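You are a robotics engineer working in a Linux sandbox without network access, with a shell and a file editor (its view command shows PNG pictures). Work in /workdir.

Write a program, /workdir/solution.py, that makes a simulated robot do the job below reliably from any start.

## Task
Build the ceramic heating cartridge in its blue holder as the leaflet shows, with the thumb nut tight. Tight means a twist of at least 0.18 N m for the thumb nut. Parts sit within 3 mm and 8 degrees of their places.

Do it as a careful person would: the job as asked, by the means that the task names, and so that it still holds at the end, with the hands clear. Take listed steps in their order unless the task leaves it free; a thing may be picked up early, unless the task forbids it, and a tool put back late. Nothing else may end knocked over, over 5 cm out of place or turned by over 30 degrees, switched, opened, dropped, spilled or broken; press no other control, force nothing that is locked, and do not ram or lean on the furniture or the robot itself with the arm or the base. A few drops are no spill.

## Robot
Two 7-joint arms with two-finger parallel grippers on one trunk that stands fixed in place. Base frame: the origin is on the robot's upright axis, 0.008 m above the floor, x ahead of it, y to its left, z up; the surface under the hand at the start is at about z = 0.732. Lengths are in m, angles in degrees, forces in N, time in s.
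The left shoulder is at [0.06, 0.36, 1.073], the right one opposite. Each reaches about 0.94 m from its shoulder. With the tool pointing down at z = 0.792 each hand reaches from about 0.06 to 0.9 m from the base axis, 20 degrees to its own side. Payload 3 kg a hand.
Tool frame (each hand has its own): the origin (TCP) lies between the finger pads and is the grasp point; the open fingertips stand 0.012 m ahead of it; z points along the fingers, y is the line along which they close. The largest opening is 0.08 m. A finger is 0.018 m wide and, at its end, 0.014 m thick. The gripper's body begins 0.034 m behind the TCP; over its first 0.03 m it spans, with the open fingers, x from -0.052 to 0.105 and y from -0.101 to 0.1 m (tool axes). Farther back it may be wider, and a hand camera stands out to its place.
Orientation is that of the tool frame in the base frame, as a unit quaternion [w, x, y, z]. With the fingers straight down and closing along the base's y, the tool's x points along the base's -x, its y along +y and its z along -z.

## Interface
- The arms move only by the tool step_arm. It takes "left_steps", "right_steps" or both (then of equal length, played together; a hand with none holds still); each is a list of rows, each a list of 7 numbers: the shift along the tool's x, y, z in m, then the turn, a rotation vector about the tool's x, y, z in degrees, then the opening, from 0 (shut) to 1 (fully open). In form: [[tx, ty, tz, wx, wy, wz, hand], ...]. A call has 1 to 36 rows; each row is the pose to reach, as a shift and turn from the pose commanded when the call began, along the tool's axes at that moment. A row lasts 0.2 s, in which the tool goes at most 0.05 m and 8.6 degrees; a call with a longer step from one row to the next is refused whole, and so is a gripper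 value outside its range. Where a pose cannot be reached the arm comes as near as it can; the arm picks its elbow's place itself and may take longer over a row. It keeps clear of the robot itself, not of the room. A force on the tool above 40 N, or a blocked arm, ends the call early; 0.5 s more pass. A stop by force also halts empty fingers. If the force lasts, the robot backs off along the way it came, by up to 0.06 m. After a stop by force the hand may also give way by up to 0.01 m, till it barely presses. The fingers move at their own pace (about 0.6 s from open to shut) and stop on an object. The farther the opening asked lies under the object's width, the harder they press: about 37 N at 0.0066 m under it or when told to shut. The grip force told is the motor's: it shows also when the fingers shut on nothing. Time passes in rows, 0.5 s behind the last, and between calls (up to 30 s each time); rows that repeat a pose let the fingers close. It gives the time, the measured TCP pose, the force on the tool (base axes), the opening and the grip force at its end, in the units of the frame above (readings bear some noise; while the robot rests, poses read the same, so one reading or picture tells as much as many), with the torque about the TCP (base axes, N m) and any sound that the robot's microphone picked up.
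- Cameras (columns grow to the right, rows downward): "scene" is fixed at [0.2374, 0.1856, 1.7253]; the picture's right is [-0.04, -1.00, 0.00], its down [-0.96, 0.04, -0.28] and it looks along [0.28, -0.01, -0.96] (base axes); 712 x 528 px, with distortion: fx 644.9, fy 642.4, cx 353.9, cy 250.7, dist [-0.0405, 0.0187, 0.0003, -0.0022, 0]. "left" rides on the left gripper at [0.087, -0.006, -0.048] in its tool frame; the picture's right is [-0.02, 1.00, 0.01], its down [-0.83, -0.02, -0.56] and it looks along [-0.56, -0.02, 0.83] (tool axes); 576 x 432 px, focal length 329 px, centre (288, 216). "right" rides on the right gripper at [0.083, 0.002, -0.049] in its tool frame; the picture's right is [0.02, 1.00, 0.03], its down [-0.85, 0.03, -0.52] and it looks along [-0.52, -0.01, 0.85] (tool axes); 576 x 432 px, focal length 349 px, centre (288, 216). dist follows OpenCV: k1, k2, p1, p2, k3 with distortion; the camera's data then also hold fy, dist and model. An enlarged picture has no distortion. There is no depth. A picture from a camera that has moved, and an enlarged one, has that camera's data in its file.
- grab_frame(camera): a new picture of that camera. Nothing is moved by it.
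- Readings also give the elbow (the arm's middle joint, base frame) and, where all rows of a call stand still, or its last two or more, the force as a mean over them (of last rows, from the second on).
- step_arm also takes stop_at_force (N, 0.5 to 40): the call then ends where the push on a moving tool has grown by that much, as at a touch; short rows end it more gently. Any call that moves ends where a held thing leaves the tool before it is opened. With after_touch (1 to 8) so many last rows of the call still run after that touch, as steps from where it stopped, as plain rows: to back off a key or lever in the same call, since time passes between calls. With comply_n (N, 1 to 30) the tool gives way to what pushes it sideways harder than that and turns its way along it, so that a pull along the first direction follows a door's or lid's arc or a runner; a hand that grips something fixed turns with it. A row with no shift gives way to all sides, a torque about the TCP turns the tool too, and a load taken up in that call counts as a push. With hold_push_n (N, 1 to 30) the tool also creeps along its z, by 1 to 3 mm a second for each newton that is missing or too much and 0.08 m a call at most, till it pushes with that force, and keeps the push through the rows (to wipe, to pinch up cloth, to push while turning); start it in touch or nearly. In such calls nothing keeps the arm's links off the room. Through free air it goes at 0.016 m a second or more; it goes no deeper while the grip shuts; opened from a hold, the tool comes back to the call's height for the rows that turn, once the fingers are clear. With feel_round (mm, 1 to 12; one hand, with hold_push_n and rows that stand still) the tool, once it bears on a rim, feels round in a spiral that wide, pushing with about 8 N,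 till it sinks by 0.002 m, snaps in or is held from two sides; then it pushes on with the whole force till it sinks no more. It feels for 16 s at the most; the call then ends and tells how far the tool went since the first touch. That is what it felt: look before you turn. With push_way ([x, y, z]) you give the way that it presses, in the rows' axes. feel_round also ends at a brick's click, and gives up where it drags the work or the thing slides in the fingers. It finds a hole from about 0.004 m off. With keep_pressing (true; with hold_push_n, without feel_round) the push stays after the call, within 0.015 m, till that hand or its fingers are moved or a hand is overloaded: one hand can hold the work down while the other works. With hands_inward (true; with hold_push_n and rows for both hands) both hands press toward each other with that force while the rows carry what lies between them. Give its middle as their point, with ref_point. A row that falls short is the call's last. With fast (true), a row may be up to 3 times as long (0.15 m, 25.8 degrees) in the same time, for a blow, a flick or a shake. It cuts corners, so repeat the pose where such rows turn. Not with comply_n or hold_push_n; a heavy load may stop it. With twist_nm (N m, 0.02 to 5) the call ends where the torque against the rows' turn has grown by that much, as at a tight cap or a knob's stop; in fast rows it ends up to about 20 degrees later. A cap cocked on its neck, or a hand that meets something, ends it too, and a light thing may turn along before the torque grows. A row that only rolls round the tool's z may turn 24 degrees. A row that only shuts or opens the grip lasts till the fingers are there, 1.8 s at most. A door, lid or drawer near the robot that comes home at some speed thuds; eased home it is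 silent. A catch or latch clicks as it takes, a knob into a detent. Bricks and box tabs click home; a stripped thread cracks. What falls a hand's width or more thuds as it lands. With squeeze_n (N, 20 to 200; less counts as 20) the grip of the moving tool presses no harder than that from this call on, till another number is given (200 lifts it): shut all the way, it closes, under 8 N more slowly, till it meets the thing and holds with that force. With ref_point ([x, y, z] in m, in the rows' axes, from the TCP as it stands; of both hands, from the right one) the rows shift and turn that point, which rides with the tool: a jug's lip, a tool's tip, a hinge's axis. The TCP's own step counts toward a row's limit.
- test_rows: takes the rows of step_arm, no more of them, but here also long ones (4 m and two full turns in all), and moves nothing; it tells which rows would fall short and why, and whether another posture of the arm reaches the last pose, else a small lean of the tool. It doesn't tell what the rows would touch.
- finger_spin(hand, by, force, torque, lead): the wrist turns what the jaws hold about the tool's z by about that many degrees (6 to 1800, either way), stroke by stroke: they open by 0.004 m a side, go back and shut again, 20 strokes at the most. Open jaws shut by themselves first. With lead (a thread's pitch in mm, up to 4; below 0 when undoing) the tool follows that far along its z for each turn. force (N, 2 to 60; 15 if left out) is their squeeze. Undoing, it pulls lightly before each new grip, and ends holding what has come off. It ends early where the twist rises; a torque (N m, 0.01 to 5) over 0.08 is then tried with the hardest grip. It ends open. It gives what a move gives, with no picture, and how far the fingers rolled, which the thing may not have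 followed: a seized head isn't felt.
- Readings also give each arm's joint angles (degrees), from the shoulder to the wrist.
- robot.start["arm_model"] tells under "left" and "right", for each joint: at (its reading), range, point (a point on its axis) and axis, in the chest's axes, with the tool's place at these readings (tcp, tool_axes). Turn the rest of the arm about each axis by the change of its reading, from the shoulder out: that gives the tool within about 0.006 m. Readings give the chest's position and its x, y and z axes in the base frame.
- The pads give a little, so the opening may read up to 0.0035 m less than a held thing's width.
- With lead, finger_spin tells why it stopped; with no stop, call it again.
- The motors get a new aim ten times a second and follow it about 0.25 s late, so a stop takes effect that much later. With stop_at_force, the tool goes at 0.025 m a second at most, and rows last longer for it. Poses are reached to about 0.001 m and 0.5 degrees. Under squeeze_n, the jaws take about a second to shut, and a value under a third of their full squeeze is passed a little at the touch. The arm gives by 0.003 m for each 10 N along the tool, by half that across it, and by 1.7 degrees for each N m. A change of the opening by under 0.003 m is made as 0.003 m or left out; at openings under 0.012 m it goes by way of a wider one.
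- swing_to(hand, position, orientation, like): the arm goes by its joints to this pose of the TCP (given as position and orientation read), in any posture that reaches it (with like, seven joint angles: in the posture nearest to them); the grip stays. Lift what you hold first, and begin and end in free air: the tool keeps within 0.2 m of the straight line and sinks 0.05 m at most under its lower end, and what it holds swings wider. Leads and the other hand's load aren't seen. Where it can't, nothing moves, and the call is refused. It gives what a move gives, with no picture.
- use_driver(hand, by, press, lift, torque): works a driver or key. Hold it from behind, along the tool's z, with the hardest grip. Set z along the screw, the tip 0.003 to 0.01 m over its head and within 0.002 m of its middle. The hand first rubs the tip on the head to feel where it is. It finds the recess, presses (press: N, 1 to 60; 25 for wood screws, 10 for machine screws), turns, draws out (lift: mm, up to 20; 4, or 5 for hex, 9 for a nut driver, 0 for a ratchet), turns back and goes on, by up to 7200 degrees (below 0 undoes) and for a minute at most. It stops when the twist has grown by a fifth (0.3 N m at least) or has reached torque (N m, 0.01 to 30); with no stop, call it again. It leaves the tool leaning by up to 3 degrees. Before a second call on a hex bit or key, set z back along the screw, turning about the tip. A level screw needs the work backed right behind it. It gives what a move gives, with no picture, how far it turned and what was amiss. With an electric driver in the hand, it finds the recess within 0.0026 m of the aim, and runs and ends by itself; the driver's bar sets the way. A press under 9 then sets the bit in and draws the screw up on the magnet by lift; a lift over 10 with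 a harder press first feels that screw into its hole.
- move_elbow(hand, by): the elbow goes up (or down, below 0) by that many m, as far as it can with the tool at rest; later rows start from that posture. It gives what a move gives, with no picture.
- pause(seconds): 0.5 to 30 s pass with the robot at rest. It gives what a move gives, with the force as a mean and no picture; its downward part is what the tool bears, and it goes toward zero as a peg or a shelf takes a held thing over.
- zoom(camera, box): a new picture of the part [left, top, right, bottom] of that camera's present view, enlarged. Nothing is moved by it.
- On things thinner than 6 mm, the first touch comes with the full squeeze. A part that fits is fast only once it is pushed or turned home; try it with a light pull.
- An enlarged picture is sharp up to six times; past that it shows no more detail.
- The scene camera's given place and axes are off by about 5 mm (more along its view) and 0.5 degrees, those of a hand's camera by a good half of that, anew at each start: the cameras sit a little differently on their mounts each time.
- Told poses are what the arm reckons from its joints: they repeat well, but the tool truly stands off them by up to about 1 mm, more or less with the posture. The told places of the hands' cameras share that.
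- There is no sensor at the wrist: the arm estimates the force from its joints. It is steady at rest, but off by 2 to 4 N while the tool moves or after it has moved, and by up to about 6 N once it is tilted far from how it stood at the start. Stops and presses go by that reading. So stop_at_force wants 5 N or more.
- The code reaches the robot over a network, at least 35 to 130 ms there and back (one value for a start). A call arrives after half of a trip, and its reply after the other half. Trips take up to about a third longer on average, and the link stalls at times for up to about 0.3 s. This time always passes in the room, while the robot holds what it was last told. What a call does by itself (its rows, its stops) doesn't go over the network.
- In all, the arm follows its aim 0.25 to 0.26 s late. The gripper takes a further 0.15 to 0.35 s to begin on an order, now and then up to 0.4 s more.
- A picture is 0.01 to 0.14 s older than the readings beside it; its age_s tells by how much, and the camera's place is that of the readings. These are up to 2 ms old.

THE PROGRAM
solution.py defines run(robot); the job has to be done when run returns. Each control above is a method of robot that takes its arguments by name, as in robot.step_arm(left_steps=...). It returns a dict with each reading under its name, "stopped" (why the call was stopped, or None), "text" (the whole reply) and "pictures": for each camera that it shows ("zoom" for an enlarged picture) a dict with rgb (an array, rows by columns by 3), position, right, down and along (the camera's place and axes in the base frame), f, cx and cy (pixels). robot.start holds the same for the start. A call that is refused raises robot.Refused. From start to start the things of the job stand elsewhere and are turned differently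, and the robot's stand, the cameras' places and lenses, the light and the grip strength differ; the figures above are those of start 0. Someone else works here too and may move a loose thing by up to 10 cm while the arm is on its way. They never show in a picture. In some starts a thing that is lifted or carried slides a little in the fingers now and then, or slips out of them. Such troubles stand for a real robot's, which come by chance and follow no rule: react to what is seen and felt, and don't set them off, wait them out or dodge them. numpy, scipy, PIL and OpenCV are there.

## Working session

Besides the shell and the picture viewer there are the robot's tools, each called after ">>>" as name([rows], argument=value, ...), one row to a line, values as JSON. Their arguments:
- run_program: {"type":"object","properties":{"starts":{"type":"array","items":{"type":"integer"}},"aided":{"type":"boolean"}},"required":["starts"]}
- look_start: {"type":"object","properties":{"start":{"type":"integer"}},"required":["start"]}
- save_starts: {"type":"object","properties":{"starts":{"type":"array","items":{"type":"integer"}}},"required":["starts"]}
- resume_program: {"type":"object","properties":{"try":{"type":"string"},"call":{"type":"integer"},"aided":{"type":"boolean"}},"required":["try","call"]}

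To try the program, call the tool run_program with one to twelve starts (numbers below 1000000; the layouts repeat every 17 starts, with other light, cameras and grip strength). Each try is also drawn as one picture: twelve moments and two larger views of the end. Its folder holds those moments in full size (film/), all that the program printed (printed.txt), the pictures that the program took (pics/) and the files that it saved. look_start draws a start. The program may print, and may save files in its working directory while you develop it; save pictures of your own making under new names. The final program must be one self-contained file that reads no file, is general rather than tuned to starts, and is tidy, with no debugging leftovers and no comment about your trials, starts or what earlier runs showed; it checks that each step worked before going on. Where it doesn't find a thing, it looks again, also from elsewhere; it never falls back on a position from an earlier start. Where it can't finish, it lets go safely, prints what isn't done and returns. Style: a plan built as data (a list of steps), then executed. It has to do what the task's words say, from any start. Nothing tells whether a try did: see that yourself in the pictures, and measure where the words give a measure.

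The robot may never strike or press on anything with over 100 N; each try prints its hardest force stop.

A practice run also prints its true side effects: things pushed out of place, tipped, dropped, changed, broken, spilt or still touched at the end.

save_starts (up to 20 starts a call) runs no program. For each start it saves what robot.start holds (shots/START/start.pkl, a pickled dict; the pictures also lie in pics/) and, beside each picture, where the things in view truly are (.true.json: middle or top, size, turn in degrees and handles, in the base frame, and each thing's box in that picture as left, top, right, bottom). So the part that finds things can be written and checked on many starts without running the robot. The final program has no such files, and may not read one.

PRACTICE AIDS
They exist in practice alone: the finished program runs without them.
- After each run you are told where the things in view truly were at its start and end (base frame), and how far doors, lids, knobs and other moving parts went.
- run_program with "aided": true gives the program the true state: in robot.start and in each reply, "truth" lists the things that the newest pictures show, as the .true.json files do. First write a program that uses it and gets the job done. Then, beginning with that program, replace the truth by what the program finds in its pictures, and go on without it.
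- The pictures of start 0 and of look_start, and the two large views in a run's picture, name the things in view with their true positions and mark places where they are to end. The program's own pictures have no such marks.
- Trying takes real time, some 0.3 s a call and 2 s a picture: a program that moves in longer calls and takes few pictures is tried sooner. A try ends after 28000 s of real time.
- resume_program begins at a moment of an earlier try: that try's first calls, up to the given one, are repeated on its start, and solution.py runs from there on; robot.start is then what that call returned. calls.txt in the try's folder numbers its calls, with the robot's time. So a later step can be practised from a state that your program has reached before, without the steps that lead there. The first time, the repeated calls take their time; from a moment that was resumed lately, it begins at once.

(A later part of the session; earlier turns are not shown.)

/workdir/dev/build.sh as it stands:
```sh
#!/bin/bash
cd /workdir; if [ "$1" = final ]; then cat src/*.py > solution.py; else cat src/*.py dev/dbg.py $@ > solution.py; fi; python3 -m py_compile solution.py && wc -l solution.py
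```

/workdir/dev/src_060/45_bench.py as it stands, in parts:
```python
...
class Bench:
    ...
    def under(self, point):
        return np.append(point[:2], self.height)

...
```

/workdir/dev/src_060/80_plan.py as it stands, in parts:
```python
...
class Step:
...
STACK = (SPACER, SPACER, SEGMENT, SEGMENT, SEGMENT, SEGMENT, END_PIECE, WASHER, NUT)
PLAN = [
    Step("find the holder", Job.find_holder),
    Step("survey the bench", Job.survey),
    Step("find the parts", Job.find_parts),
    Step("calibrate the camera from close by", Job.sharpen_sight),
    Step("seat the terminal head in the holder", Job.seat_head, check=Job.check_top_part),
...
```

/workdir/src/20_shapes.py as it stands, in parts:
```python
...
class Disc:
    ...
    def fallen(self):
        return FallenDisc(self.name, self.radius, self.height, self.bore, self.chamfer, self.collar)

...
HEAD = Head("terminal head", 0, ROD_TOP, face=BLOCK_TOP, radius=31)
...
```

```bash
cd /workdir && cat > dev/chaos6.py <<'E'

def _hide(job): job.bench.parts=list(STACK)
def _show_head(job):
    b=job.bench; b.parts=[HEAD,*STACK]; b.loose=[t for t in b.loose if t.shape is not HEAD]; b.unsettled=b.under(np.array([422.,539,0])); b.fallen.add(HEAD)
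PLAN[4:4]=[Step('as after the slip',_show_head)]; PLAN[0:0]=[Step('without head',_hide)]
E
dev/build.sh dev/chaos6.py
```

```text
2193 solution.py
```

>>> resume_program(try="060_start181", call=162)

```text
start 181: the program ran to its end; ended at 1064 s after 558 calls; force stops 0; side effects: none; picture: runs/063_start181/film.png
truly, at the start (base frame, m): terminal head middle [0.422, 0.539, 0.839], turned 114.0 degrees; white spacer middle [0.497, 0.499, 0.75], turned 107.0 degrees; white spacer middle [0.713, 0.515, 0.75], turned -80.0 degrees; wound segment middle [0.673, 0.02, 0.75], turned 32.0 degrees; wound segment middle [0.485, 0.37, 0.75], turned 100.0 degrees; wound segment middle [0.564, 0.236, 0.75], turned 122.0 degrees; wound segment middle [0.711, 0.372, 0.75], turned 154.0 degrees; brown end piece middle [0.649, 0.487, 0.748], turned -170.0 degrees; thick washer middle [0.569, 0.127, 0.743], turned -90.0 degrees; thumb nut middle [0.658, 0.302, 0.748], turned -2.0 degrees; copper short element middle [0.861, 0.001, 0.805], turned -79.0 degrees; round cover middle [0.81, -0.212, 0.903], turned -79.0 degrees
truly, at the end (base frame, m): terminal head middle [0.565, 0.383, 0.847], turned 99.0 degrees; brown end piece middle [0.565, 0.383, 0.915], turned 98.0 degrees; thick washer middle [0.565, 0.383, 0.928], turned -91.0 degrees; thumb nut middle [0.565, 0.383, 0.941], turned -158.0 degrees
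Trouble with 'seat the terminal head in the holder': the terminal head is not in the fingers
Trouble with 'put a wound segment on the rod': the wound segment is not in the fingers
The thumb nut withstands 0.46 N m.
```

```bash
cd /workdir && grep -n "find_strayed_head\|PLAN_SHIFT\|RAISING_ARC\|PRINT Trouble\|thud" runs/063_start181/log.txt | cut -c1-220; dev/build.sh final; python3 -m pyflakes solution.py 2>&1 | head; grep -c "dbg\|chaos" solution.py
```

```text
144:  fit#87 find_strayed_head terminal head <[389.92 524.55 765.57] yaw -72.8 tilt 97.9> sup 0.63 moved [43.07 15.55 -8.04] [0.12, 0.15, 0.2, 0.21, 0.45, 0.63]
145:  RAISING_ARC None (2.2s)
147:  RAISING_ARC (array([ 643.42,   77.98,  755.61, -105.3 ,   45.  ]), array([ 682.96,  222.5 ,  906.75, -105.3 ,  -52.87])) (0.2s)
148:  PLAN_SHIFT ('left', (array([349.36, 506.72, 759.44,  23.74,  15.  ]), <[674.6  191.95 765.07] yaw -21.9 tilt 97.9>)) (0.4s)
167:  fit#88 find_strayed_head terminal head <[675.03 191.43 763.45] yaw 164.3 tilt 95.8> sup 0.71 moved [14.07 18.92 12.08] [0.15, 0.15, 0.36, 0.35, 0.6, 0.71]
168:  RAISING_ARC (array([ 643.34,   77.06,  755.65, -105.49,   30.  ]), array([ 682.58,  218.67,  905.55, -105.49,  -65.78])) (0.2s)
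189:  fit#89 find_strayed_head terminal head <[673.28 191.91 738.57] yaw -15.1 tilt 0.3> sup 0.66 moved [0.46 0.13 1.48] [0.66, 0.53, 0.66, 0.52, 0.15, 0.12]
217:PRINT Trouble with 'seat the terminal head in the holder': the terminal head is not in the fingers [315s]
227:  fit#109 find_strayed_head terminal head <[673.42 192.31 739.09] yaw 165.0 tilt 0.1> sup 0.77 moved [0.36 0.2  0.42] [0.77, 0.58, 0.77, 0.58, 0.18, 0.16]
339:PRINT Trouble with 'put a wound segment on the rod': the wound segment is not in the fingers [469s]
2100 solution.py
python3.13: No module named pyflakes
0
```

>>> run_program(starts=[184,185,186,187,188,189,190,191,192,193,194,195])

```text
start 184: the program ran to its end; ended at 727 s after 553 calls; force stops 0; side effects: none; picture: runs/064_start184/film.png
truly, at the start (base frame, m): terminal head middle [0.57, 0.3, 0.837], turned 6.0 degrees; white spacer middle [0.437, 0.231, 0.752], turned 98.0 degrees; white spacer middle [0.471, 0.29, 0.752], turned 171.0 degrees; wound segment middle [0.551, -0.086, 0.752], turned -86.0 degrees; wound segment middle [0.591, 0.084, 0.752], turned -34.0 degrees; wound segment middle [0.624, -0.029, 0.752], turned -167.0 degrees; wound segment middle [0.538, 0.045, 0.752], turned 130.0 degrees; brown end piece middle [0.713, 0.311, 0.75], turned 84.0 degrees; thick washer middle [0.679, 0.151, 0.745], turned -148.0 degrees; thumb nut middle [0.56, 0.363, 0.75], turned 109.0 degrees; copper short element middle [0.81, -0.216, 0.806], turned -87.0 degrees; cartridge leaflet middle [0.888, 0.207, 0.874], turned -76.0 degrees; round cover middle [0.73, -0.42, 0.903], turned -87.0 degrees
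truly, at the end (base frame, m): terminal head middle [0.57, 0.203, 0.845], turned 91.0 degrees; white spacer middle [0.57, 0.203, 0.786], turned 90.0 degrees; white spacer middle [0.57, 0.203, 0.807], turned -91.0 degrees; wound segment middle [0.57, 0.203, 0.828], turned -91.0 degrees; wound segment middle [0.571, 0.203, 0.891], turned -90.0 degrees; wound segment middle [0.57, 0.204, 0.87], turned -90.0 degrees; wound segment middle [0.57, 0.203, 0.849], turned 90.0 degrees; brown end piece middle [0.57, 0.203, 0.91], turned 90.0 degrees; thick washer middle [0.57, 0.203, 0.923], turned -151.0 degrees; thumb nut middle [0.57, 0.203, 0.935], turned -113.0 degrees; round cover middle [0.73, -0.42, 0.903], turned -87.0 degrees; small boiler middle [0.741, -0.42, 0.816], turned -87.0 degrees
Done: find the holder
Done: survey the bench
Done: find the parts
Done: calibrate the camera from close by
Trouble with 'seat the terminal head in the holder': the terminal head caught on the pocket's rim
Done: seat the terminal head in the holder
Done: put a white spacer on the rod
Done: put a white spacer on the rod
Done: put a wound segment on the rod
Done: put a wound segment on the rod
Done: put a wound segment on the rod
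Done: put a wound segment on the rod
Done: put a brown end piece on the rod
Done: put a thick washer on the rod
Done: put a thumb nut on the rod
The thumb nut withstands 0.31 N m.
Done: screw the thumb nut tight
Done: take the hands away

start 185: the program ran to its end; ended at 707 s after 414 calls; force stops 0; side effects: none; picture: runs/064_start185/film.png
truly, at the start (base frame, m): terminal head middle [0.599, 0.609, 0.841], turned 152.0 degrees; white spacer middle [0.757, 0.208, 0.752], turned -164.0 degrees; white spacer middle [0.601, 0.261, 0.752], turned 168.0 degrees; wound segment middle [0.663, 0.438, 0.752], turned -11.0 degrees; wound segment middle [0.453, 0.298, 0.752], turned 152.0 degrees; wound segment middle [0.448, 0.613, 0.752], turned -172.0 degrees; wound segment middle [0.638, 0.126, 0.752], turned -20.0 degrees; brown end piece middle [0.661, 0.279, 0.75], turned -98.0 degrees; thick washer middle [0.576, 0.486, 0.745], turned -34.0 degrees; thumb nut middle [0.438, 0.392, 0.75], turned -19.0 degrees
truly, at the end (base frame, m): terminal head middle [0.564, 0.355, 0.849], turned 103.0 degrees; white spacer middle [0.565, 0.356, 0.788], turned -77.0 degrees; white spacer middle [0.564, 0.355, 0.81], turned -77.0 degrees; wound segment middle [0.564, 0.355, 0.876], turned -78.0 degrees; wound segment middle [0.564, 0.356, 0.832], turned 103.0 degrees; wound segment middle [0.565, 0.355, 0.898], turned 102.0 degrees; wound segment middle [0.564, 0.354, 0.854], turned -78.0 degrees; brown end piece middle [0.564, 0.355, 0.918], turned -78.0 degrees; thick washer middle [0.564, 0.355, 0.931], turned -37.0 degrees; thumb nut middle [0.564, 0.355, 0.944], turned 164.0 degrees
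Done: find the holder
Done: survey the bench
Done: find the parts
Done: calibrate the camera from close by
Done: seat the terminal head in the holder
Done: put a white spacer on the rod
Done: put a white spacer on the rod
Done: put a wound segment on the rod
Done: put a wound segment on the rod
Done: put a wound segment on the rod
Done: put a wound segment on the rod
Done: put a brown end piece on the rod
Done: put a thick washer on the rod
Done: put a thumb nut on the rod
The thumb nut withstands 0.40 N m.
Done: screw the thumb nut tight
Done: take the hands away

start 186: the program ran to its end; ended at 754 s after 497 calls; force stops 0; side effects: none; picture: runs/064_start186/film.png
truly, at the start (base frame, m): terminal head middle [0.775, 0.106, 0.834], turned 85.0 degrees; white spacer middle [0.636, 0.204, 0.746], turned -118.0 degrees; white spacer middle [0.402, 0.005, 0.746], turned 81.0 degrees; wound segment middle [0.6, -0.057, 0.746], turned 14.0 degrees; wound segment middle [0.523, 0.101, 0.746], turned 127.0 degrees; wound segment middle [0.799, -0.183, 0.746], turned -45.0 degrees; wound segment middle [0.457, 0.15, 0.746], turned -34.0 degrees; brown end piece middle [0.723, 0.026, 0.745], turned 140.0 degrees; thick washer middle [0.507, -0.144, 0.74], turned 65.0 degrees; thumb nut middle [0.582, 0.336, 0.745], turned 164.0 degrees; copper short element middle [0.771, -0.385, 0.803], turned -98.0 degrees; round cover middle [0.653, -0.57, 0.905], turned -98.0 degrees; small boiler middle [0.664, -0.571, 0.813], turned -98.0 degrees
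truly, at the end (base frame, m): terminal head middle [0.615, 0.073, 0.842], turned 80.0 degrees; white spacer middle [0.615, 0.073, 0.803], turned -100.0 degrees; white spacer middle [0.616, 0.073, 0.782], turned 79.0 degrees; wound segment middle [0.615, 0.073, 0.846], turned 80.0 degrees; wound segment middle [0.616, 0.073, 0.868], turned 79.0 degrees; wound segment middle [0.615, 0.073, 0.889], turned -101.0 degrees; wound segment middle [0.616, 0.073, 0.825], turned 80.0 degrees; brown end piece middle [0.615, 0.072, 0.909], turned 80.0 degrees; thick washer middle [0.615, 0.073, 0.922], turned 62.0 degrees; thumb nut middle [0.615, 0.073, 0.934], turned 91.0 degrees; round cover middle [0.653, -0.57, 0.905], turned -98.0 degrees; small boiler middle [0.664, -0.571, 0.813], turned -98.0 degrees; copper short element middle [0.771, -0.385, 0.803], turned -98.0 degrees
Done: find the holder
Done: survey the bench
Done: find the parts
Trouble with 'calibrate the camera from close by': the white spacer was not seen clearly from enough sides
Done: calibrate the camera from close by
Done: seat the terminal head in the holder
Done: put a white spacer on the rod
Done: put a white spacer on the rod
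Done: put a wound segment on the rod
Done: put a wound segment on the rod
Done: put a wound segment on the rod
Done: put a wound segment on the rod
Done: put a brown end piece on the rod
Done: put a thick washer on the rod
Done: put a thumb nut on the rod
The thumb nut withstands 0.42 N m.
Done: screw the thumb nut tight
Done: take the hands away

start 187: the program ran to its end; ended at 713 s after 489 calls; force stops 0; side effects: none; picture: runs/064_start187/film.png
truly, at the start (base frame, m): terminal head middle [0.581, 0.374, 0.832], turned 145.0 degrees; white spacer middle [0.455, 0.035, 0.743], turned -6.0 degrees; white spacer middle [0.549, -0.019, 0.743], turned -20.0 degrees; wound segment middle [0.642, 0.276, 0.743], turned -119.0 degrees; wound segment middle [0.456, 0.297, 0.743], turned -61.0 degrees; wound segment middle [0.594, 0.135, 0.743], turned -146.0 degrees; wound segment middle [0.675, 0.063, 0.743], turned 99.0 degrees; brown end piece middle [0.417, 0.139, 0.741], turned 7.0 degrees; thick washer middle [0.763, -0.013, 0.736], turned 139.0 degrees; thumb nut middle [0.679, 0.158, 0.741], turned 83.0 degrees; cartridge leaflet middle [0.851, 0.294, 0.868], turned -84.0 degrees; copper short element middle [0.776, -0.208, 0.798], turned -88.0 degrees; round cover middle [0.694, -0.411, 0.898], turned -88.0 degrees
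truly, at the end (base frame, m): terminal head middle [0.539, 0.213, 0.841], turned 90.0 degrees; white spacer middle [0.54, 0.214, 0.801], turned -91.0 degrees; white spacer middle [0.54, 0.214, 0.779], turned -89.0 degrees; wound segment middle [0.539, 0.213, 0.867], turned -90.0 degrees; wound segment middle [0.54, 0.214, 0.845], turned -91.0 degrees; wound segment middle [0.539, 0.214, 0.89], turned -90.0 degrees; wound segment middle [0.54, 0.214, 0.823], turned 90.0 degrees; brown end piece middle [0.54, 0.214, 0.91], turned 90.0 degrees; thick washer middle [0.54, 0.214, 0.923], turned 138.0 degrees; thumb nut middle [0.539, 0.213, 0.936], turned -159.0 degrees; round cover middle [0.694, -0.411, 0.898], turned -88.0 degrees; small boiler middle [0.705, -0.411, 0.808], turned -88.0 degrees; cartridge leaflet middle [0.851, 0.294, 0.868], turned -84.0 degrees
Done: find the holder
Done: survey the bench
Done: find the parts
Done: calibrate the camera from close by
Done: seat the terminal head in the holder
Done: put a white spacer on the rod
Done: put a white spacer on the rod
Done: put a wound segment on the rod
Done: put a wound segment on the rod
Done: put a wound segment on the rod
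Done: put a wound segment on the rod
Done: put a brown end piece on the rod
Done: put a thick washer on the rod
Done: put a thumb nut on the rod
The thumb nut withstands 0.33 N m.
Done: screw the thumb nut tight
Done: take the hands away

start 188: the program ran to its end; ended at 861 s after 593 calls; force stops 0; side effects: none; picture: runs/064_start188/film.png
truly, at the start (base frame, m): terminal head middle [0.487, 0.299, 0.844], turned 32.0 degrees; white spacer middle [0.526, 0.437, 0.749], turned 0.0 degrees; white spacer middle [0.652, 0.352, 0.749], turned -136.0 degrees; wound segment middle [0.445, 0.01, 0.749], turned -142.0 degrees; wound segment middle [0.585, 0.115, 0.749], turned 157.0 degrees; wound segment middle [0.445, 0.42, 0.749], turned -104.0 degrees; wound segment middle [0.631, 0.146, 0.749], turned -117.0 degrees; brown end piece middle [0.588, 0.486, 0.747], turned -3.0 degrees; thick washer middle [0.708, 0.016, 0.742], turned 120.0 degrees; thumb nut middle [0.356, 0.538, 0.747], turned 14.0 degrees; copper short element middle [0.879, -0.063, 0.804], turned -79.0 degrees; round cover middle [0.83, -0.276, 0.904], turned -79.0 degrees
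truly, at the end (base frame, m): terminal head middle [0.58, 0.317, 0.852], turned -81.0 degrees; white spacer middle [0.581, 0.316, 0.787], turned -81.0 degrees; white spacer middle [0.58, 0.317, 0.811], turned -84.0 degrees; wound segment middle [0.58, 0.317, 0.857], turned -83.0 degrees; wound segment middle [0.581, 0.317, 0.881], turned 98.0 degrees; wound segment middle [0.58, 0.317, 0.834], turned -83.0 degrees; wound segment middle [0.581, 0.318, 0.904], turned -82.0 degrees; brown end piece middle [0.581, 0.317, 0.925], turned -81.0 degrees; thick washer middle [0.58, 0.317, 0.939], turned 118.0 degrees; thumb nut middle [0.58, 0.317, 0.953], turned -125.0 degrees; cartridge leaflet middle [0.847, 0.398, 0.88], turned -79.0 degrees
Done: find the holder
Done: survey the bench
Done: find the parts
Done: calibrate the camera from close by
Done: seat the terminal head in the holder
Done: put a white spacer on the rod
Trouble with 'put a white spacer on the rod': the left arm was stopped on its way: stopped in row 1 (left hand): the held thing left the tool; the commanded pose is now the measured one
Done: put a white spacer on the rod
Done: put a wound segment on the rod
Trouble with 'put a wound segment on the rod': the left arm was stopped on its way: stopped in row 4 (left hand): the held thing left the tool; the commanded pose is now the measured one
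Done: put a wound segment on the rod
Done: put a wound segment on the rod
Done: put a wound segment on the rod
Done: put a brown end piece on the rod
Done: put a thick washer on the rod
Trouble with 'put a thumb nut on the rod': the thumb nut is not in the fingers
Done: put a thumb nut on the rod
The thumb nut withstands 0.32 N m.
Done: screw the thumb nut tight
Done: take the hands away

start 189: the program ran to its end; ended at 700 s after 437 calls; force stops 0; side effects: none; picture: runs/064_start189/film.png
truly, at the start (base frame, m): terminal head middle [0.452, 0.193, 0.834], turned 123.0 degrees; white spacer middle [0.613, -0.2, 0.742], turned 119.0 degrees; white spacer middle [0.587, 0.015, 0.742], turned 167.0 degrees; wound segment middle [0.416, 0.141, 0.742], turned 167.0 degrees; wound segment middle [0.494, -0.156, 0.742], turned -136.0 degrees; wound segment middle [0.509, 0.124, 0.742], turned -106.0 degrees; wound segment middle [0.651, 0.437, 0.742], turned 6.0 degrees; brown end piece middle [0.691, 0.251, 0.74], turned -175.0 degrees; thick washer middle [0.691, 0.143, 0.735], turned 58.0 degrees; thumb nut middle [0.683, 0.324, 0.74], turned 81.0 degrees; copper short element middle [0.767, -0.294, 0.796], turned -99.0 degrees; round cover middle [0.647, -0.477, 0.895], turned -99.0 degrees; small boiler middle [0.657, -0.479, 0.806], turned -99.0 degrees
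truly, at the end (base frame, m): terminal head middle [0.617, 0.165, 0.842], turned 79.0 degrees; white spacer middle [0.618, 0.166, 0.801], turned -101.0 degrees; white spacer middle [0.617, 0.166, 0.779], turned 79.0 degrees; wound segment middle [0.617, 0.165, 0.847], turned -101.0 degrees; wound segment middle [0.618, 0.166, 0.824], turned -100.0 degrees; wound segment middle [0.617, 0.166, 0.869], turned -101.0 degrees; wound segment middle [0.616, 0.165, 0.892], turned 79.0 degrees; brown end piece middle [0.617, 0.166, 0.912], turned -101.0 degrees; thick washer middle [0.616, 0.165, 0.926], turned 56.0 degrees; thumb nut middle [0.617, 0.165, 0.939], turned -132.0 degrees; round cover middle [0.647, -0.477, 0.895], turned -99.0 degrees; small boiler middle [0.657, -0.479, 0.806], turned -99.0 degrees; copper short element middle [0.767, -0.294, 0.796], turned -99.0 degrees
Done: find the holder
Done: survey the bench
Done: find the parts
Done: calibrate the camera from close by
Done: seat the terminal head in the holder
Done: put a white spacer on the rod
Done: put a white spacer on the rod
Done: put a wound segment on the rod
Done: put a wound segment on the rod
Done: put a wound segment on the rod
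Done: put a wound segment on the rod
Done: put a brown end piece on the rod
Done: put a thick washer on the rod
Done: put a thumb nut on the rod
The thumb nut withstands 0.46 N m.
Done: screw the thumb nut tight
Done: take the hands away

start 190: the program ran to its end; ended at 715 s after 489 calls; force stops 0; side effects: none; picture: runs/064_start190/film.png
truly, at the start (base frame, m): terminal head middle [0.639, 0.379, 0.841], turned -13.0 degrees; white spacer middle [0.454, 0.081, 0.756], turned -14.0 degrees; white spacer middle [0.691, 0.322, 0.756], turned 24.0 degrees; wound segment middle [0.449, 0.169, 0.756], turned -91.0 degrees; wound segment middle [0.576, -0.037, 0.756], turned 111.0 degrees; wound segment middle [0.717, 0.091, 0.756], turned -148.0 degrees; wound segment middle [0.739, 0.005, 0.756], turned -53.0 degrees; brown end piece middle [0.741, 0.231, 0.755], turned -18.0 degrees; thick washer middle [0.676, 0.184, 0.75], turned -59.0 degrees; thumb nut middle [0.661, 0.074, 0.755], turned -155.0 degrees; copper short element middle [0.804, -0.274, 0.815], turned -94.0 degrees; round cover middle [0.701, -0.468, 0.919], turned -94.0 degrees; cartridge leaflet middle [0.891, 0.082, 0.873], turned -100.0 degrees
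truly, at the end (base frame, m): terminal head middle [0.611, 0.169, 0.848], turned -96.0 degrees; white spacer middle [0.611, 0.169, 0.79], turned -95.0 degrees; white spacer middle [0.612, 0.169, 0.811], turned 84.0 degrees; wound segment middle [0.611, 0.168, 0.853], turned -94.0 degrees; wound segment middle [0.611, 0.169, 0.832], turned 84.0 degrees; wound segment middle [0.612, 0.169, 0.894], turned -96.0 degrees; wound segment middle [0.611, 0.169, 0.873], turned -96.0 degrees; brown end piece middle [0.612, 0.169, 0.913], turned -96.0 degrees; thick washer middle [0.612, 0.169, 0.925], turned -63.0 degrees; thumb nut middle [0.611, 0.169, 0.937], turned -11.0 degrees; round cover middle [0.701, -0.468, 0.919], turned -94.0 degrees; small boiler middle [0.712, -0.469, 0.825], turned -94.0 degrees
Done: find the holder
Done: survey the bench
Done: find the parts
Done: calibrate the camera from close by
Done: seat the terminal head in the holder
Done: put a white spacer on the rod
Done: put a white spacer on the rod
Done: put a wound segment on the rod
Done: put a wound segment on the rod
Done: put a wound segment on the rod
Done: put a wound segment on the rod
Done: put a brown end piece on the rod
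Done: put a thick washer on the rod
Done: put a thumb nut on the rod
The thumb nut withstands 0.22 N m.
Done: screw the thumb nut tight
Done: take the hands away

start 191: the program ran to its end; ended at 627 s after 399 calls; force stops 0; side effects: none; picture: runs/064_start191/film.png
truly, at the start (base frame, m): terminal head middle [0.71, 0.404, 0.832], turned -155.0 degrees; white spacer middle [0.7, 0.234, 0.745], turned 126.0 degrees; white spacer middle [0.576, 0.053, 0.745], turned 150.0 degrees; wound segment middle [0.672, 0.484, 0.745], turned -108.0 degrees; wound segment middle [0.542, 0.466, 0.745], turned -116.0 degrees; wound segment middle [0.594, -0.019, 0.745], turned 168.0 degrees; wound segment middle [0.487, 0.245, 0.745], turned 68.0 degrees; brown end piece middle [0.543, 0.361, 0.743], turned 126.0 degrees; thick washer middle [0.409, 0.075, 0.738], turned 29.0 degrees; thumb nut middle [0.723, 0.096, 0.743], turned 99.0 degrees; copper short element middle [0.814, -0.205, 0.8], turned -90.0 degrees
truly, at the end (base frame, m): terminal head middle [0.595, 0.225, 0.84], turned -92.0 degrees; white spacer middle [0.596, 0.226, 0.802], turned 89.0 degrees; white spacer middle [0.595, 0.226, 0.78], turned 89.0 degrees; wound segment middle [0.595, 0.226, 0.888], turned 88.0 degrees; wound segment middle [0.595, 0.225, 0.845], turned -96.0 degrees; wound segment middle [0.595, 0.225, 0.867], turned 88.0 degrees; wound segment middle [0.595, 0.226, 0.823], turned 86.0 degrees; brown end piece middle [0.596, 0.226, 0.908], turned 88.0 degrees; thick washer middle [0.596, 0.226, 0.921], turned 25.0 degrees; thumb nut middle [0.595, 0.225, 0.934], turned 71.0 degrees; round cover middle [0.724, -0.405, 0.901], turned -90.0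 degrees; small boiler middle [0.735, -0.405, 0.81], turned -90.0 degrees
Done: find the holder
Done: survey the bench
Done: find the parts
Done: calibrate the camera from close by
Done: seat the terminal head in the holder
Done: put a white spacer on the rod
Done: put a white spacer on the rod
Done: put a wound segment on the rod
Done: put a wound segment on the rod
Done: put a wound segment on the rod
Done: put a wound segment on the rod
Done: put a brown end piece on the rod
Done: put a thick washer on the rod
Done: put a thumb nut on the rod
The thumb nut withstands 0.42 N m.
Done: screw the thumb nut tight
Done: take the hands away

start 192: the program ran to its end; ended at 632 s after 443 calls; force stops 0; side effects: none; picture: runs/064_start192/film.png
truly, at the start (base frame, m): terminal head middle [0.666, 0.293, 0.845], turned -27.0 degrees; white spacer middle [0.599, 0.028, 0.758], turned 140.0 degrees; white spacer middle [0.472, 0.362, 0.758], turned -71.0 degrees; wound segment middle [0.36, -0.082, 0.758], turned -65.0 degrees; wound segment middle [0.564, -0.033, 0.758], turned -3.0 degrees; wound segment middle [0.566, 0.36, 0.758], turned -144.0 degrees; wound segment middle [0.695, 0.112, 0.758], turned -52.0 degrees; brown end piece middle [0.735, 0.378, 0.756], turned -150.0 degrees; thick washer middle [0.659, -0.043, 0.751], turned 167.0 degrees; thumb nut middle [0.406, 0.13, 0.756], turned 48.0 degrees; copper short element middle [0.762, -0.276, 0.815], turned -96.0 degrees; cartridge leaflet middle [0.871, 0.03, 0.872], turned -90.0 degrees; small boiler middle [0.664, -0.468, 0.825], turned -96.0 degrees
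truly, at the end (base frame, m): terminal head middle [0.584, 0.173, 0.853], turned -98.0 degrees; white spacer middle [0.585, 0.173, 0.815], turned 82.0 degrees; white spacer middle [0.584, 0.173, 0.793], turned -99.0 degrees; wound segment middle [0.584, 0.173, 0.858], turned -98.0 degrees; wound segment middle [0.584, 0.173, 0.836], turned 82.0 degrees; wound segment middle [0.584, 0.174, 0.879], turned -101.0 degrees; wound segment middle [0.585, 0.173, 0.901], turned -99.0 degrees; brown end piece middle [0.585, 0.173, 0.921], turned -98.0 degrees; thick washer middle [0.585, 0.173, 0.933], turned 163.0 degrees; thumb nut middle [0.584, 0.173, 0.946], turned 103.0 degrees; round cover middle [0.653, -0.467, 0.918], turned -96.0 degrees; small boiler middle [0.664, -0.468, 0.825], turned -96.0 degrees; copper short element middle [0.762, -0.276, 0.815], turned -96.0 degrees
Done: find the holder
Done: survey the bench
Done: find the parts
Done: calibrate the camera from close by
Done: seat the terminal head in the holder
Done: put a white spacer on the rod
Done: put a white spacer on the rod
Done: put a wound segment on the rod
Done: put a wound segment on the rod
Done: put a wound segment on the rod
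Done: put a wound segment on the rod
Done: put a brown end piece on the rod
Done: put a thick washer on the rod
Done: put a thumb nut on the rod
The thumb nut withstands 0.44 N m.
Done: screw the thumb nut tight
Done: take the hands away

start 193: the program ran to its end; ended at 637 s after 412 calls; force stops 0; side effects: none; picture: runs/064_start193/film.png
truly, at the start (base frame, m): terminal head middle [0.517, 0.45, 0.836], turned 70.0 degrees; white spacer middle [0.542, 0.193, 0.746], turned -138.0 degrees; white spacer middle [0.666, 0.256, 0.746], turned 178.0 degrees; wound segment middle [0.457, 0.244, 0.746], turned -128.0 degrees; wound segment middle [0.416, 0.45, 0.746], turned -18.0 degrees; wound segment middle [0.639, 0.026, 0.746], turned -172.0 degrees; wound segment middle [0.598, 0.526, 0.746], turned -32.0 degrees; brown end piece middle [0.814, 0.124, 0.744], turned 5.0 degrees; thick washer middle [0.576, 0.084, 0.739], turned 123.0 degrees; thumb nut middle [0.711, 0.296, 0.744], turned 66.0 degrees; copper short element middle [0.876, -0.029, 0.803], turned -76.0 degrees
truly, at the end (base frame, m): terminal head middle [0.556, 0.332, 0.844], turned 102.0 degrees; white spacer middle [0.556, 0.332, 0.782], turned -78.0 degrees; white spacer middle [0.557, 0.332, 0.804], turned 103.0 degrees; wound segment middle [0.555, 0.333, 0.87], turned -77.0 degrees; wound segment middle [0.556, 0.333, 0.893], turned -78.0 degrees; wound segment middle [0.555, 0.333, 0.826], turned -78.0 degrees; wound segment middle [0.555, 0.333, 0.848], turned -78.0 degrees; brown end piece middle [0.555, 0.333, 0.913], turned -79.0 degrees; thick washer middle [0.556, 0.333, 0.926], turned 119.0 degrees; thumb nut middle [0.556, 0.332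, 0.939], turned -2.0 degrees
Done: find the holder
Done: survey the bench
Done: find the parts
Done: calibrate the camera from close by
Done: seat the terminal head in the holder
Done: put a white spacer on the rod
Done: put a white spacer on the rod
Done: put a wound segment on the rod
Done: put a wound segment on the rod
Done: put a wound segment on the rod
Done: put a wound segment on the rod
Done: put a brown end piece on the rod
Done: put a thick washer on the rod
Done: put a thumb nut on the rod
The thumb nut withstands 0.42 N m.
Done: screw the thumb nut tight
Done: take the hands away

start 194: the program ran to its end; ended at 830 s after 544 calls; force stops 0; side effects: none; picture: runs/064_start194/film.png
truly, at the start (base frame, m): terminal head middle [0.706, 0.321, 0.843], turned 66.0 degrees; white spacer middle [0.738, 0.033, 0.756], turned 140.0 degrees; white spacer middle [0.723, -0.222, 0.756], turned 104.0 degrees; wound segment middle [0.742, 0.122, 0.756], turned 75.0 degrees; wound segment middle [0.632, -0.074, 0.756], turned -64.0 degrees; wound segment middle [0.69, 0.185, 0.756], turned -88.0 degrees; wound segment middle [0.737, -0.078, 0.756], turned 2.0 degrees; brown end piece middle [0.62, -0.144, 0.754], turned -106.0 degrees; thick washer middle [0.391, -0.101, 0.749], turned 158.0 degrees; thumb nut middle [0.451, -0.009, 0.754], turned 100.0 degrees; copper short element middle [0.78, -0.406, 0.81], turned -101.0 degrees; cartridge leaflet middle [0.94, 0.01, 0.887], turned -97.0 degrees
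truly, at the end (base frame, m): terminal head middle [0.642, 0.057, 0.851], turned 77.0 degrees; white spacer middle [0.643, 0.057, 0.812], turned -103.0 degrees; white spacer middle [0.642, 0.056, 0.791], turned 74.0 degrees; wound segment middle [0.643, 0.057, 0.899], turned 77.0 degrees; wound segment middle [0.643, 0.056, 0.856], turned -103.0 degrees; wound segment middle [0.642, 0.056, 0.834], turned -103.0 degrees; wound segment middle [0.643, 0.057, 0.877], turned -103.0 degrees; brown end piece middle [0.643, 0.057, 0.918], turned -104.0 degrees; thick washer middle [0.643, 0.057, 0.931], turned 155.0 degrees; thumb nut middle [0.642, 0.057, 0.944], turned -62.0 degrees; round cover middle [0.655, -0.587, 0.909], turned -101.0 degrees; small boiler middle [0.666, -0.588, 0.82], turned -101.0 degrees; copper short element middle [0.78, -0.406, 0.81], turned -101.0 degrees
Done: find the holder
Done: survey the bench
Done: find the parts
Done: calibrate the camera from close by
Done: seat the terminal head in the holder
Done: put a white spacer on the rod
Done: put a white spacer on the rod
Done: put a wound segment on the rod
Done: put a wound segment on the rod
Done: put a wound segment on the rod
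Done: put a wound segment on the rod
Done: put a brown end piece on the rod
Done: put a thick washer on the rod
Done: put a thumb nut on the rod
The thumb nut withstands 0.26 N m.
Done: screw the thumb nut tight
Done: take the hands away

start 195: the program ran to its end; ended at 657 s after 471 calls; force stops 0; side effects: none; picture: runs/064_start195/film.png
truly, at the start (base frame, m): terminal head middle [0.567, 0.274, 0.828], turned -10.0 degrees; white spacer middle [0.462, 0.064, 0.741], turned -59.0 degrees; white spacer middle [0.63, -0.21, 0.741], turned 171.0 degrees; wound segment middle [0.564, 0.13, 0.741], turned 173.0 degrees; wound segment middle [0.725, 0.244, 0.741], turned 87.0 degrees; wound segment middle [0.698, -0.064, 0.741], turned -144.0 degrees; wound segment middle [0.791, 0.077, 0.741], turned -16.0 degrees; brown end piece middle [0.503, 0.137, 0.739], turned -27.0 degrees; thick washer middle [0.763, 0.199, 0.734], turned 50.0 degrees; thumb nut middle [0.624, -0.126, 0.739], turned 80.0 degrees; copper short element middle [0.814, -0.36, 0.796], turned -97.0 degrees
truly, at the end (base frame, m): terminal head middle [0.646, 0.092, 0.836], turned -99.0 degrees; white spacer middle [0.645, 0.091, 0.798], turned -98.0 degrees; white spacer middle [0.646, 0.093, 0.776], turned -99.0 degrees; wound segment middle [0.645, 0.092, 0.862], turned 81.0 degrees; wound segment middle [0.646, 0.092, 0.841], turned 82.0 degrees; wound segment middle [0.646, 0.092, 0.819], turned -98.0 degrees; wound segment middle [0.645, 0.092, 0.884], turned -99.0 degrees; brown end piece middle [0.645, 0.092, 0.904], turned -99.0 degrees; thick washer middle [0.645, 0.092, 0.916], turned 48.0 degrees; thumb nut middle [0.646, 0.092, 0.929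], turned -1.0 degrees; round cover middle [0.702, -0.549, 0.894], turned -97.0 degrees; small boiler middle [0.713, -0.55, 0.805], turned -97.0 degrees
Done: find the holder
Done: survey the bench
Done: find the parts
Done: calibrate the camera from close by
Done: seat the terminal head in the holder
Done: put a white spacer on the rod
Done: put a white spacer on the rod
Done: put a wound segment on the rod
Done: put a wound segment on the rod
Done: put a wound segment on the rod
Done: put a wound segment on the rod
Done: put a brown end piece on the rod
Done: put a thick washer on the rod
Done: put a thumb nut on the rod
The thumb nut withstands 0.40 N m.
Done: screw the thumb nut tight
Done: take the hands away
```

>>> run_program(starts=[196,197,198,199,200])

```text
start 196: the program ran to its end; ended at 848 s after 571 calls; force stops 0; side effects: none; picture: runs/065_start196/film.png
truly, at the start (base frame, m): terminal head middle [0.548, 0.478, 0.849], turned 127.0 degrees; white spacer middle [0.682, 0.306, 0.755], turned -24.0 degrees; white spacer middle [0.544, 0.398, 0.755], turned -60.0 degrees; wound segment middle [0.402, 0.294, 0.755], turned -12.0 degrees; wound segment middle [0.581, 0.144, 0.755], turned -21.0 degrees; wound segment middle [0.733, 0.566, 0.755], turned -149.0 degrees; wound segment middle [0.445, 0.217, 0.755], turned 76.0 degrees; brown end piece middle [0.729, -0.081, 0.753], turned -115.0 degrees; thick washer middle [0.65, 0.049, 0.748], turned 58.0 degrees; thumb nut middle [0.465, 0.014, 0.753], turned 144.0 degrees
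truly, at the end (base frame, m): terminal head middle [0.588, 0.26, 0.857], turned 96.0 degrees; wound segment middle [0.588, 0.259, 0.908], turned -84.0 degrees; brown end piece middle [0.587, 0.26, 0.929], turned -83.0 degrees; thick washer middle [0.588, 0.26, 0.943], turned 55.0 degrees; thumb nut middle [0.588, 0.26, 0.956], turned 47.0 degrees; round cover middle [0.809, -0.345, 0.912], turned -82.0 degrees
Done: find the holder
Done: survey the bench
Done: find the parts
Done: calibrate the camera from close by
Done: seat the terminal head in the holder
Done: put a white spacer on the rod
Done: put a white spacer on the rod
Trouble with 'put a wound segment on the rod': the wound segment is not in the fingers
Done: put a wound segment on the rod
Done: put a wound segment on the rod
Done: put a wound segment on the rod
Done: put a wound segment on the rod
Done: put a brown end piece on the rod
Done: put a thick washer on the rod
Trouble with 'put a thumb nut on the rod': the thumb nut is not in the fingers
Trouble with 'put a thumb nut on the rod': the left arm was stopped on its way: stopped in row 6 (left hand): the held thing left the tool; the commanded pose is now the measured one
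Done: put a thumb nut on the rod
The thumb nut withstands 0.42 N m.
Done: screw the thumb nut tight
Done: take the hands away

start 197: the program ran to its end; ended at 638 s after 430 calls; force stops 0; side effects: none; picture: runs/065_start197/film.png
truly, at the start (base frame, m): terminal head middle [0.327, 0.345, 0.857], turned 43.0 degrees; white spacer middle [0.34, 0.171, 0.761], turned -93.0 degrees; white spacer middle [0.595, 0.025, 0.761], turned -44.0 degrees; wound segment middle [0.452, 0.422, 0.761], turned -14.0 degrees; wound segment middle [0.542, 0.398, 0.761], turned 109.0 degrees; wound segment middle [0.668, 0.505, 0.761], turned -81.0 degrees; wound segment middle [0.594, 0.339, 0.761], turned -16.0 degrees; brown end piece middle [0.483, -0.058, 0.759], turned -3.0 degrees; thick washer middle [0.625, 0.298, 0.753], turned 131.0 degrees; thumb nut middle [0.561, -0.059, 0.759], turned -102.0 degrees; cartridge leaflet middle [0.813, 0.122, 0.879], turned -92.0 degrees; copper short element middle [0.769, -0.181, 0.815], turned -85.0 degrees
truly, at the end (base frame, m): terminal head middle [0.509, 0.227, 0.866], turned 93.0 degrees; brown end piece middle [0.509, 0.227, 0.94], turned 93.0 degrees; thick washer middle [0.509, 0.226, 0.954], turned 128.0 degrees; thumb nut middle [0.509, 0.227, 0.968], turned -38.0 degrees; round cover middle [0.699, -0.388, 0.914], turned -85.0 degrees; small boiler middle [0.709, -0.387, 0.824], turned -85.0 degrees
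Done: find the holder
Done: survey the bench
Done: find the parts
Done: calibrate the camera from close by
Done: seat the terminal head in the holder
Done: put a white spacer on the rod
Done: put a white spacer on the rod
Done: put a wound segment on the rod
Done: put a wound segment on the rod
Done: put a wound segment on the rod
Done: put a wound segment on the rod
Done: put a brown end piece on the rod
Done: put a thick washer on the rod
Done: put a thumb nut on the rod
The thumb nut withstands 0.40 N m.
Done: screw the thumb nut tight
Done: take the hands away

start 198: the program ran to its end; ended at 676 s after 441 calls; force stops 0; side effects: none; picture: runs/065_start198/film.png
truly, at the start (base frame, m): terminal head middle [0.422, 0.539, 0.839], turned 114.0 degrees; white spacer middle [0.497, 0.499, 0.75], turned 107.0 degrees; white spacer middle [0.713, 0.515, 0.75], turned -80.0 degrees; wound segment middle [0.673, 0.02, 0.75], turned 32.0 degrees; wound segment middle [0.485, 0.37, 0.75], turned 100.0 degrees; wound segment middle [0.564, 0.236, 0.75], turned 122.0 degrees; wound segment middle [0.711, 0.372, 0.75], turned 154.0 degrees; brown end piece middle [0.649, 0.487, 0.748], turned -170.0 degrees; thick washer middle [0.569, 0.127, 0.743], turned -90.0 degrees; thumb nut middle [0.658, 0.302, 0.748], turned -2.0 degrees; copper short element middle [0.861, 0.001, 0.805], turned -79.0 degrees
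truly, at the end (base frame, m): terminal head middle [0.565, 0.383, 0.847], turned 99.0 degrees; white spacer middle [0.564, 0.383, 0.786], turned 99.0 degrees; white spacer middle [0.564, 0.382, 0.808], turned -81.0 degrees; wound segment middle [0.564, 0.383, 0.851], turned 98.0 degrees; wound segment middle [0.565, 0.383, 0.895], turned 98.0 degrees; wound segment middle [0.565, 0.382, 0.829], turned 99.0 degrees; wound segment middle [0.564, 0.382, 0.873], turned 98.0 degrees; brown end piece middle [0.565, 0.383, 0.915], turned 98.0 degrees; thick washer middle [0.565, 0.383, 0.928], turned -92.0 degrees; thumb nut middle [0.565, 0.383, 0.941], turned -156.0 degrees
Done: find the holder
Done: survey the bench
Done: find the parts
Done: calibrate the camera from close by
Done: seat the terminal head in the holder
Done: put a white spacer on the rod
Done: put a white spacer on the rod
Done: put a wound segment on the rod
Done: put a wound segment on the rod
Done: put a wound segment on the rod
Done: put a wound segment on the rod
Done: put a brown end piece on the rod
Done: put a thick washer on the rod
Done: put a thumb nut on the rod
The thumb nut withstands 0.45 N m.
Done: screw the thumb nut tight
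Done: take the hands away

start 199: the program ran to its end; ended at 758 s after 497 calls; force stops 0; side effects: none; picture: runs/065_start199/film.png
truly, at the start (base frame, m): terminal head middle [0.372, 0.215, 0.834], turned -98.0 degrees; white spacer middle [0.405, 0.459, 0.747], turned 175.0 degrees; white spacer middle [0.443, 0.265, 0.747], turned 124.0 degrees; wound segment middle [0.636, -0.08, 0.747], turned -40.0 degrees; wound segment middle [0.445, 0.035, 0.747], turned -50.0 degrees; wound segment middle [0.537, 0.356, 0.747], turned 90.0 degrees; wound segment middle [0.533, 0.096, 0.747], turned 56.0 degrees; brown end piece middle [0.445, 0.34, 0.745], turned -16.0 degrees; thick washer middle [0.611, 0.261, 0.74], turned -85.0 degrees; thumb nut middle [0.542, -0.012, 0.745], turned -121.0 degrees; copper short element middle [0.772, -0.186, 0.802], turned -85.0 degrees
truly, at the end (base frame, m): terminal head middle [0.512, 0.22, 0.841], turned -86.0 degrees; white spacer middle [0.511, 0.221, 0.782], turned 93.0 degrees; white spacer middle [0.511, 0.221, 0.803], turned 93.0 degrees; wound segment middle [0.512, 0.221, 0.846], turned -87.0 degrees; wound segment middle [0.511, 0.221, 0.824], turned 93.0 degrees; wound segment middle [0.511, 0.221, 0.867], turned 93.0 degrees; wound segment middle [0.511, 0.221, 0.888], turned 93.0 degrees; brown end piece middle [0.511, 0.221, 0.908], turned -87.0 degrees; thick washer middle [0.512, 0.221, 0.92], turned -89.0 degrees; thumb nut middle [0.512, 0.22, 0.933], turned 108.0 degrees; round cover middle [0.702, -0.394, 0.901], turned -85.0 degrees; small boiler middle [0.713, -0.393, 0.812], turned -85.0 degrees; cartridge leaflet middle [0.796, 0.313, 0.869], turned -83.0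 degrees
Done: find the holder
Done: survey the bench
Done: find the parts
Done: calibrate the camera from close by
Done: seat the terminal head in the holder
Done: put a white spacer on the rod
Done: put a white spacer on the rod
Done: put a wound segment on the rod
Done: put a wound segment on the rod
Done: put a wound segment on the rod
Done: put a wound segment on the rod
Done: put a brown end piece on the rod
Done: put a thick washer on the rod
Done: put a thumb nut on the rod
The thumb nut withstands 0.37 N m.
Done: screw the thumb nut tight
Done: take the hands away

start 200: the program ran to its end; ended at 776 s after 543 calls; force stops 0; side effects: none; picture: runs/065_start200/film.png
truly, at the start (base frame, m): terminal head middle [0.668, 0.412, 0.854], turned -24.0 degrees; white spacer middle [0.502, 0.449, 0.758], turned -9.0 degrees; white spacer middle [0.42, -0.065, 0.758], turned -78.0 degrees; wound segment middle [0.423, 0.307, 0.758], turned -152.0 degrees; wound segment middle [0.713, 0.312, 0.758], turned -154.0 degrees; wound segment middle [0.634, 0.154, 0.758], turned 147.0 degrees; wound segment middle [0.568, -0.091, 0.758], turned 123.0 degrees; brown end piece middle [0.442, 0.168, 0.756], turned -11.0 degrees; thick washer middle [0.451, 0.03, 0.751], turned -61.0 degrees; thumb nut middle [0.416, 0.221, 0.756], turned 103.0 degrees; copper short element middle [0.765, -0.197, 0.811], turned -91.0 degrees; round cover middle [0.672, -0.395, 0.908], turned -91.0 degrees; small boiler middle [0.682, -0.396, 0.82], turned -91.0 degrees
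truly, at the end (base frame, m): terminal head middle [0.553, 0.237, 0.862], turned -93.0 degrees; white spacer middle [0.553, 0.237, 0.82], turned 86.0 degrees; white spacer middle [0.553, 0.238, 0.797], turned -93.0 degrees; wound segment middle [0.552, 0.238, 0.844], turned -93.0 degrees; wound segment middle [0.553, 0.237, 0.915], turned -93.0 degrees; wound segment middle [0.552, 0.236, 0.891], turned 88.0 degrees; wound segment middle [0.552, 0.236, 0.868], turned 88.0 degrees; brown end piece middle [0.552, 0.236, 0.936], turned -94.0 degrees; thick washer middle [0.552, 0.236, 0.95], turned -57.0 degrees; thumb nut middle [0.553, 0.237, 0.964], turned 86.0 degrees; round cover middle [0.672, -0.395, 0.908], turned -91.0 degrees; small boiler middle [0.682, -0.396, 0.82], turned -91.0 degrees
Done: find the holder
Done: survey the bench
Done: find the parts
Done: calibrate the camera from close by
Done: seat the terminal head in the holder
Done: put a white spacer on the rod
Done: put a white spacer on the rod
Trouble with 'put a wound segment on the rod': the wound segment is not in the fingers
Done: put a wound segment on the rod
Trouble with 'put a wound segment on the rod': the left arm was stopped on its way: stopped in row 4 (left hand): the held thing left the tool; the commanded pose is now the measured one
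Done: put a wound segment on the rod
Done: put a wound segment on the rod
Done: put a wound segment on the rod
Done: put a brown end piece on the rod
Trouble with 'put a thick washer on the rod': the left arm was stopped on its way: stopped in row 1 (left hand): the held thing left the tool; the commanded pose is now the measured one
Done: put a thick washer on the rod
Trouble with 'put a thumb nut on the rod': the thumb nut is not in the fingers
Done: put a thumb nut on the rod
The thumb nut withstands 0.41 N m.
Done: screw the thumb nut tight
Done: take the hands away
```

View /workdir/runs/064_start190/film.png

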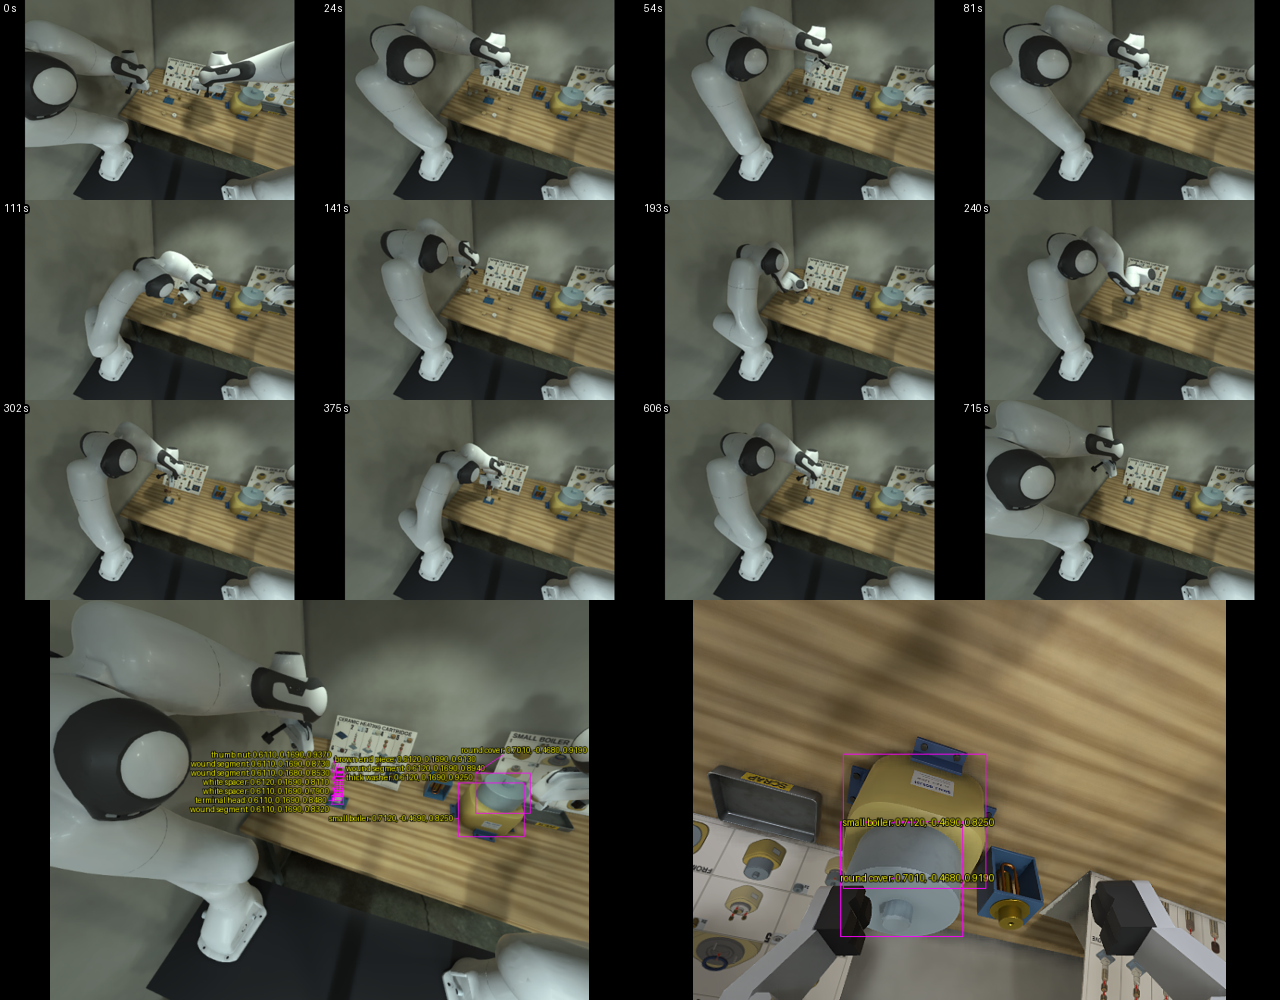

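```bash
cd /workdir && cmp solution.py runs/064_start190/solution.py && echo same; grep -n "#" solution.py | grep -v -- "-----"; grep -nE "[^_]open\(|pickle|imwrite|truth" solution.py
```

```text
same
24:BENCH_HEIGHT = 732.0  # roughly; it is measured at run time
136:# Sizes are the kit's proportions; their common scale is measured at run time. A shape's frame
137:# stands in the middle of its underside. Its outline, for an eye given in that frame, is an array
138:# of rows (point, direction) along the edges that this eye can see.
144:PROOF_TORQUE, FINAL_TORQUE = 0.2, 0.4  # N m; 0.18 is asked for, and the arm's reading of it is rough
360:    # Brightness counts for less than hue, so that shadows and wood grain make weaker edges.
944:        self.fallen = set()  # the kinds of part that may not stand upright
945:        self.unsettled = None  # a place where a part has fallen or tipped and is yet to be looked at
1039:        thing.votes[shape] += weight * (1 if shape in (SPACER, WASHER) else 2)  # glare can make any kind look pale
1051:    WIDE_BERTH, NARROW_BERTH = 8.0, -4.0  # for the links, on top of the margins that tall obstacles are given
1058:        self.load = self.grip = None  # the thing in the fingers, and its pose in the tool frame
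1216:# For calibrating: the tool's lean, its height (from 0 to 1), and where in the picture the thing is to lie.
1345:LEAST_LEAN, MOST_LEAN, LEANING_HEIGHT = -25.0, 50.0, 18.0  # what the hand can do so near the bench
1348:RAISING_LEVELS, CARRYING_LEVELS = (188, 160, 140, 120, 100), (45, 60, 75, 90)  # along the head, from its underside
1548:    # -- getting ready
1613:    # -- handling
1723:            pose = arm.held.toward(pose, 0.4)  # glints on the metal's edges can feign so small a shift
1832:    # -- building
```

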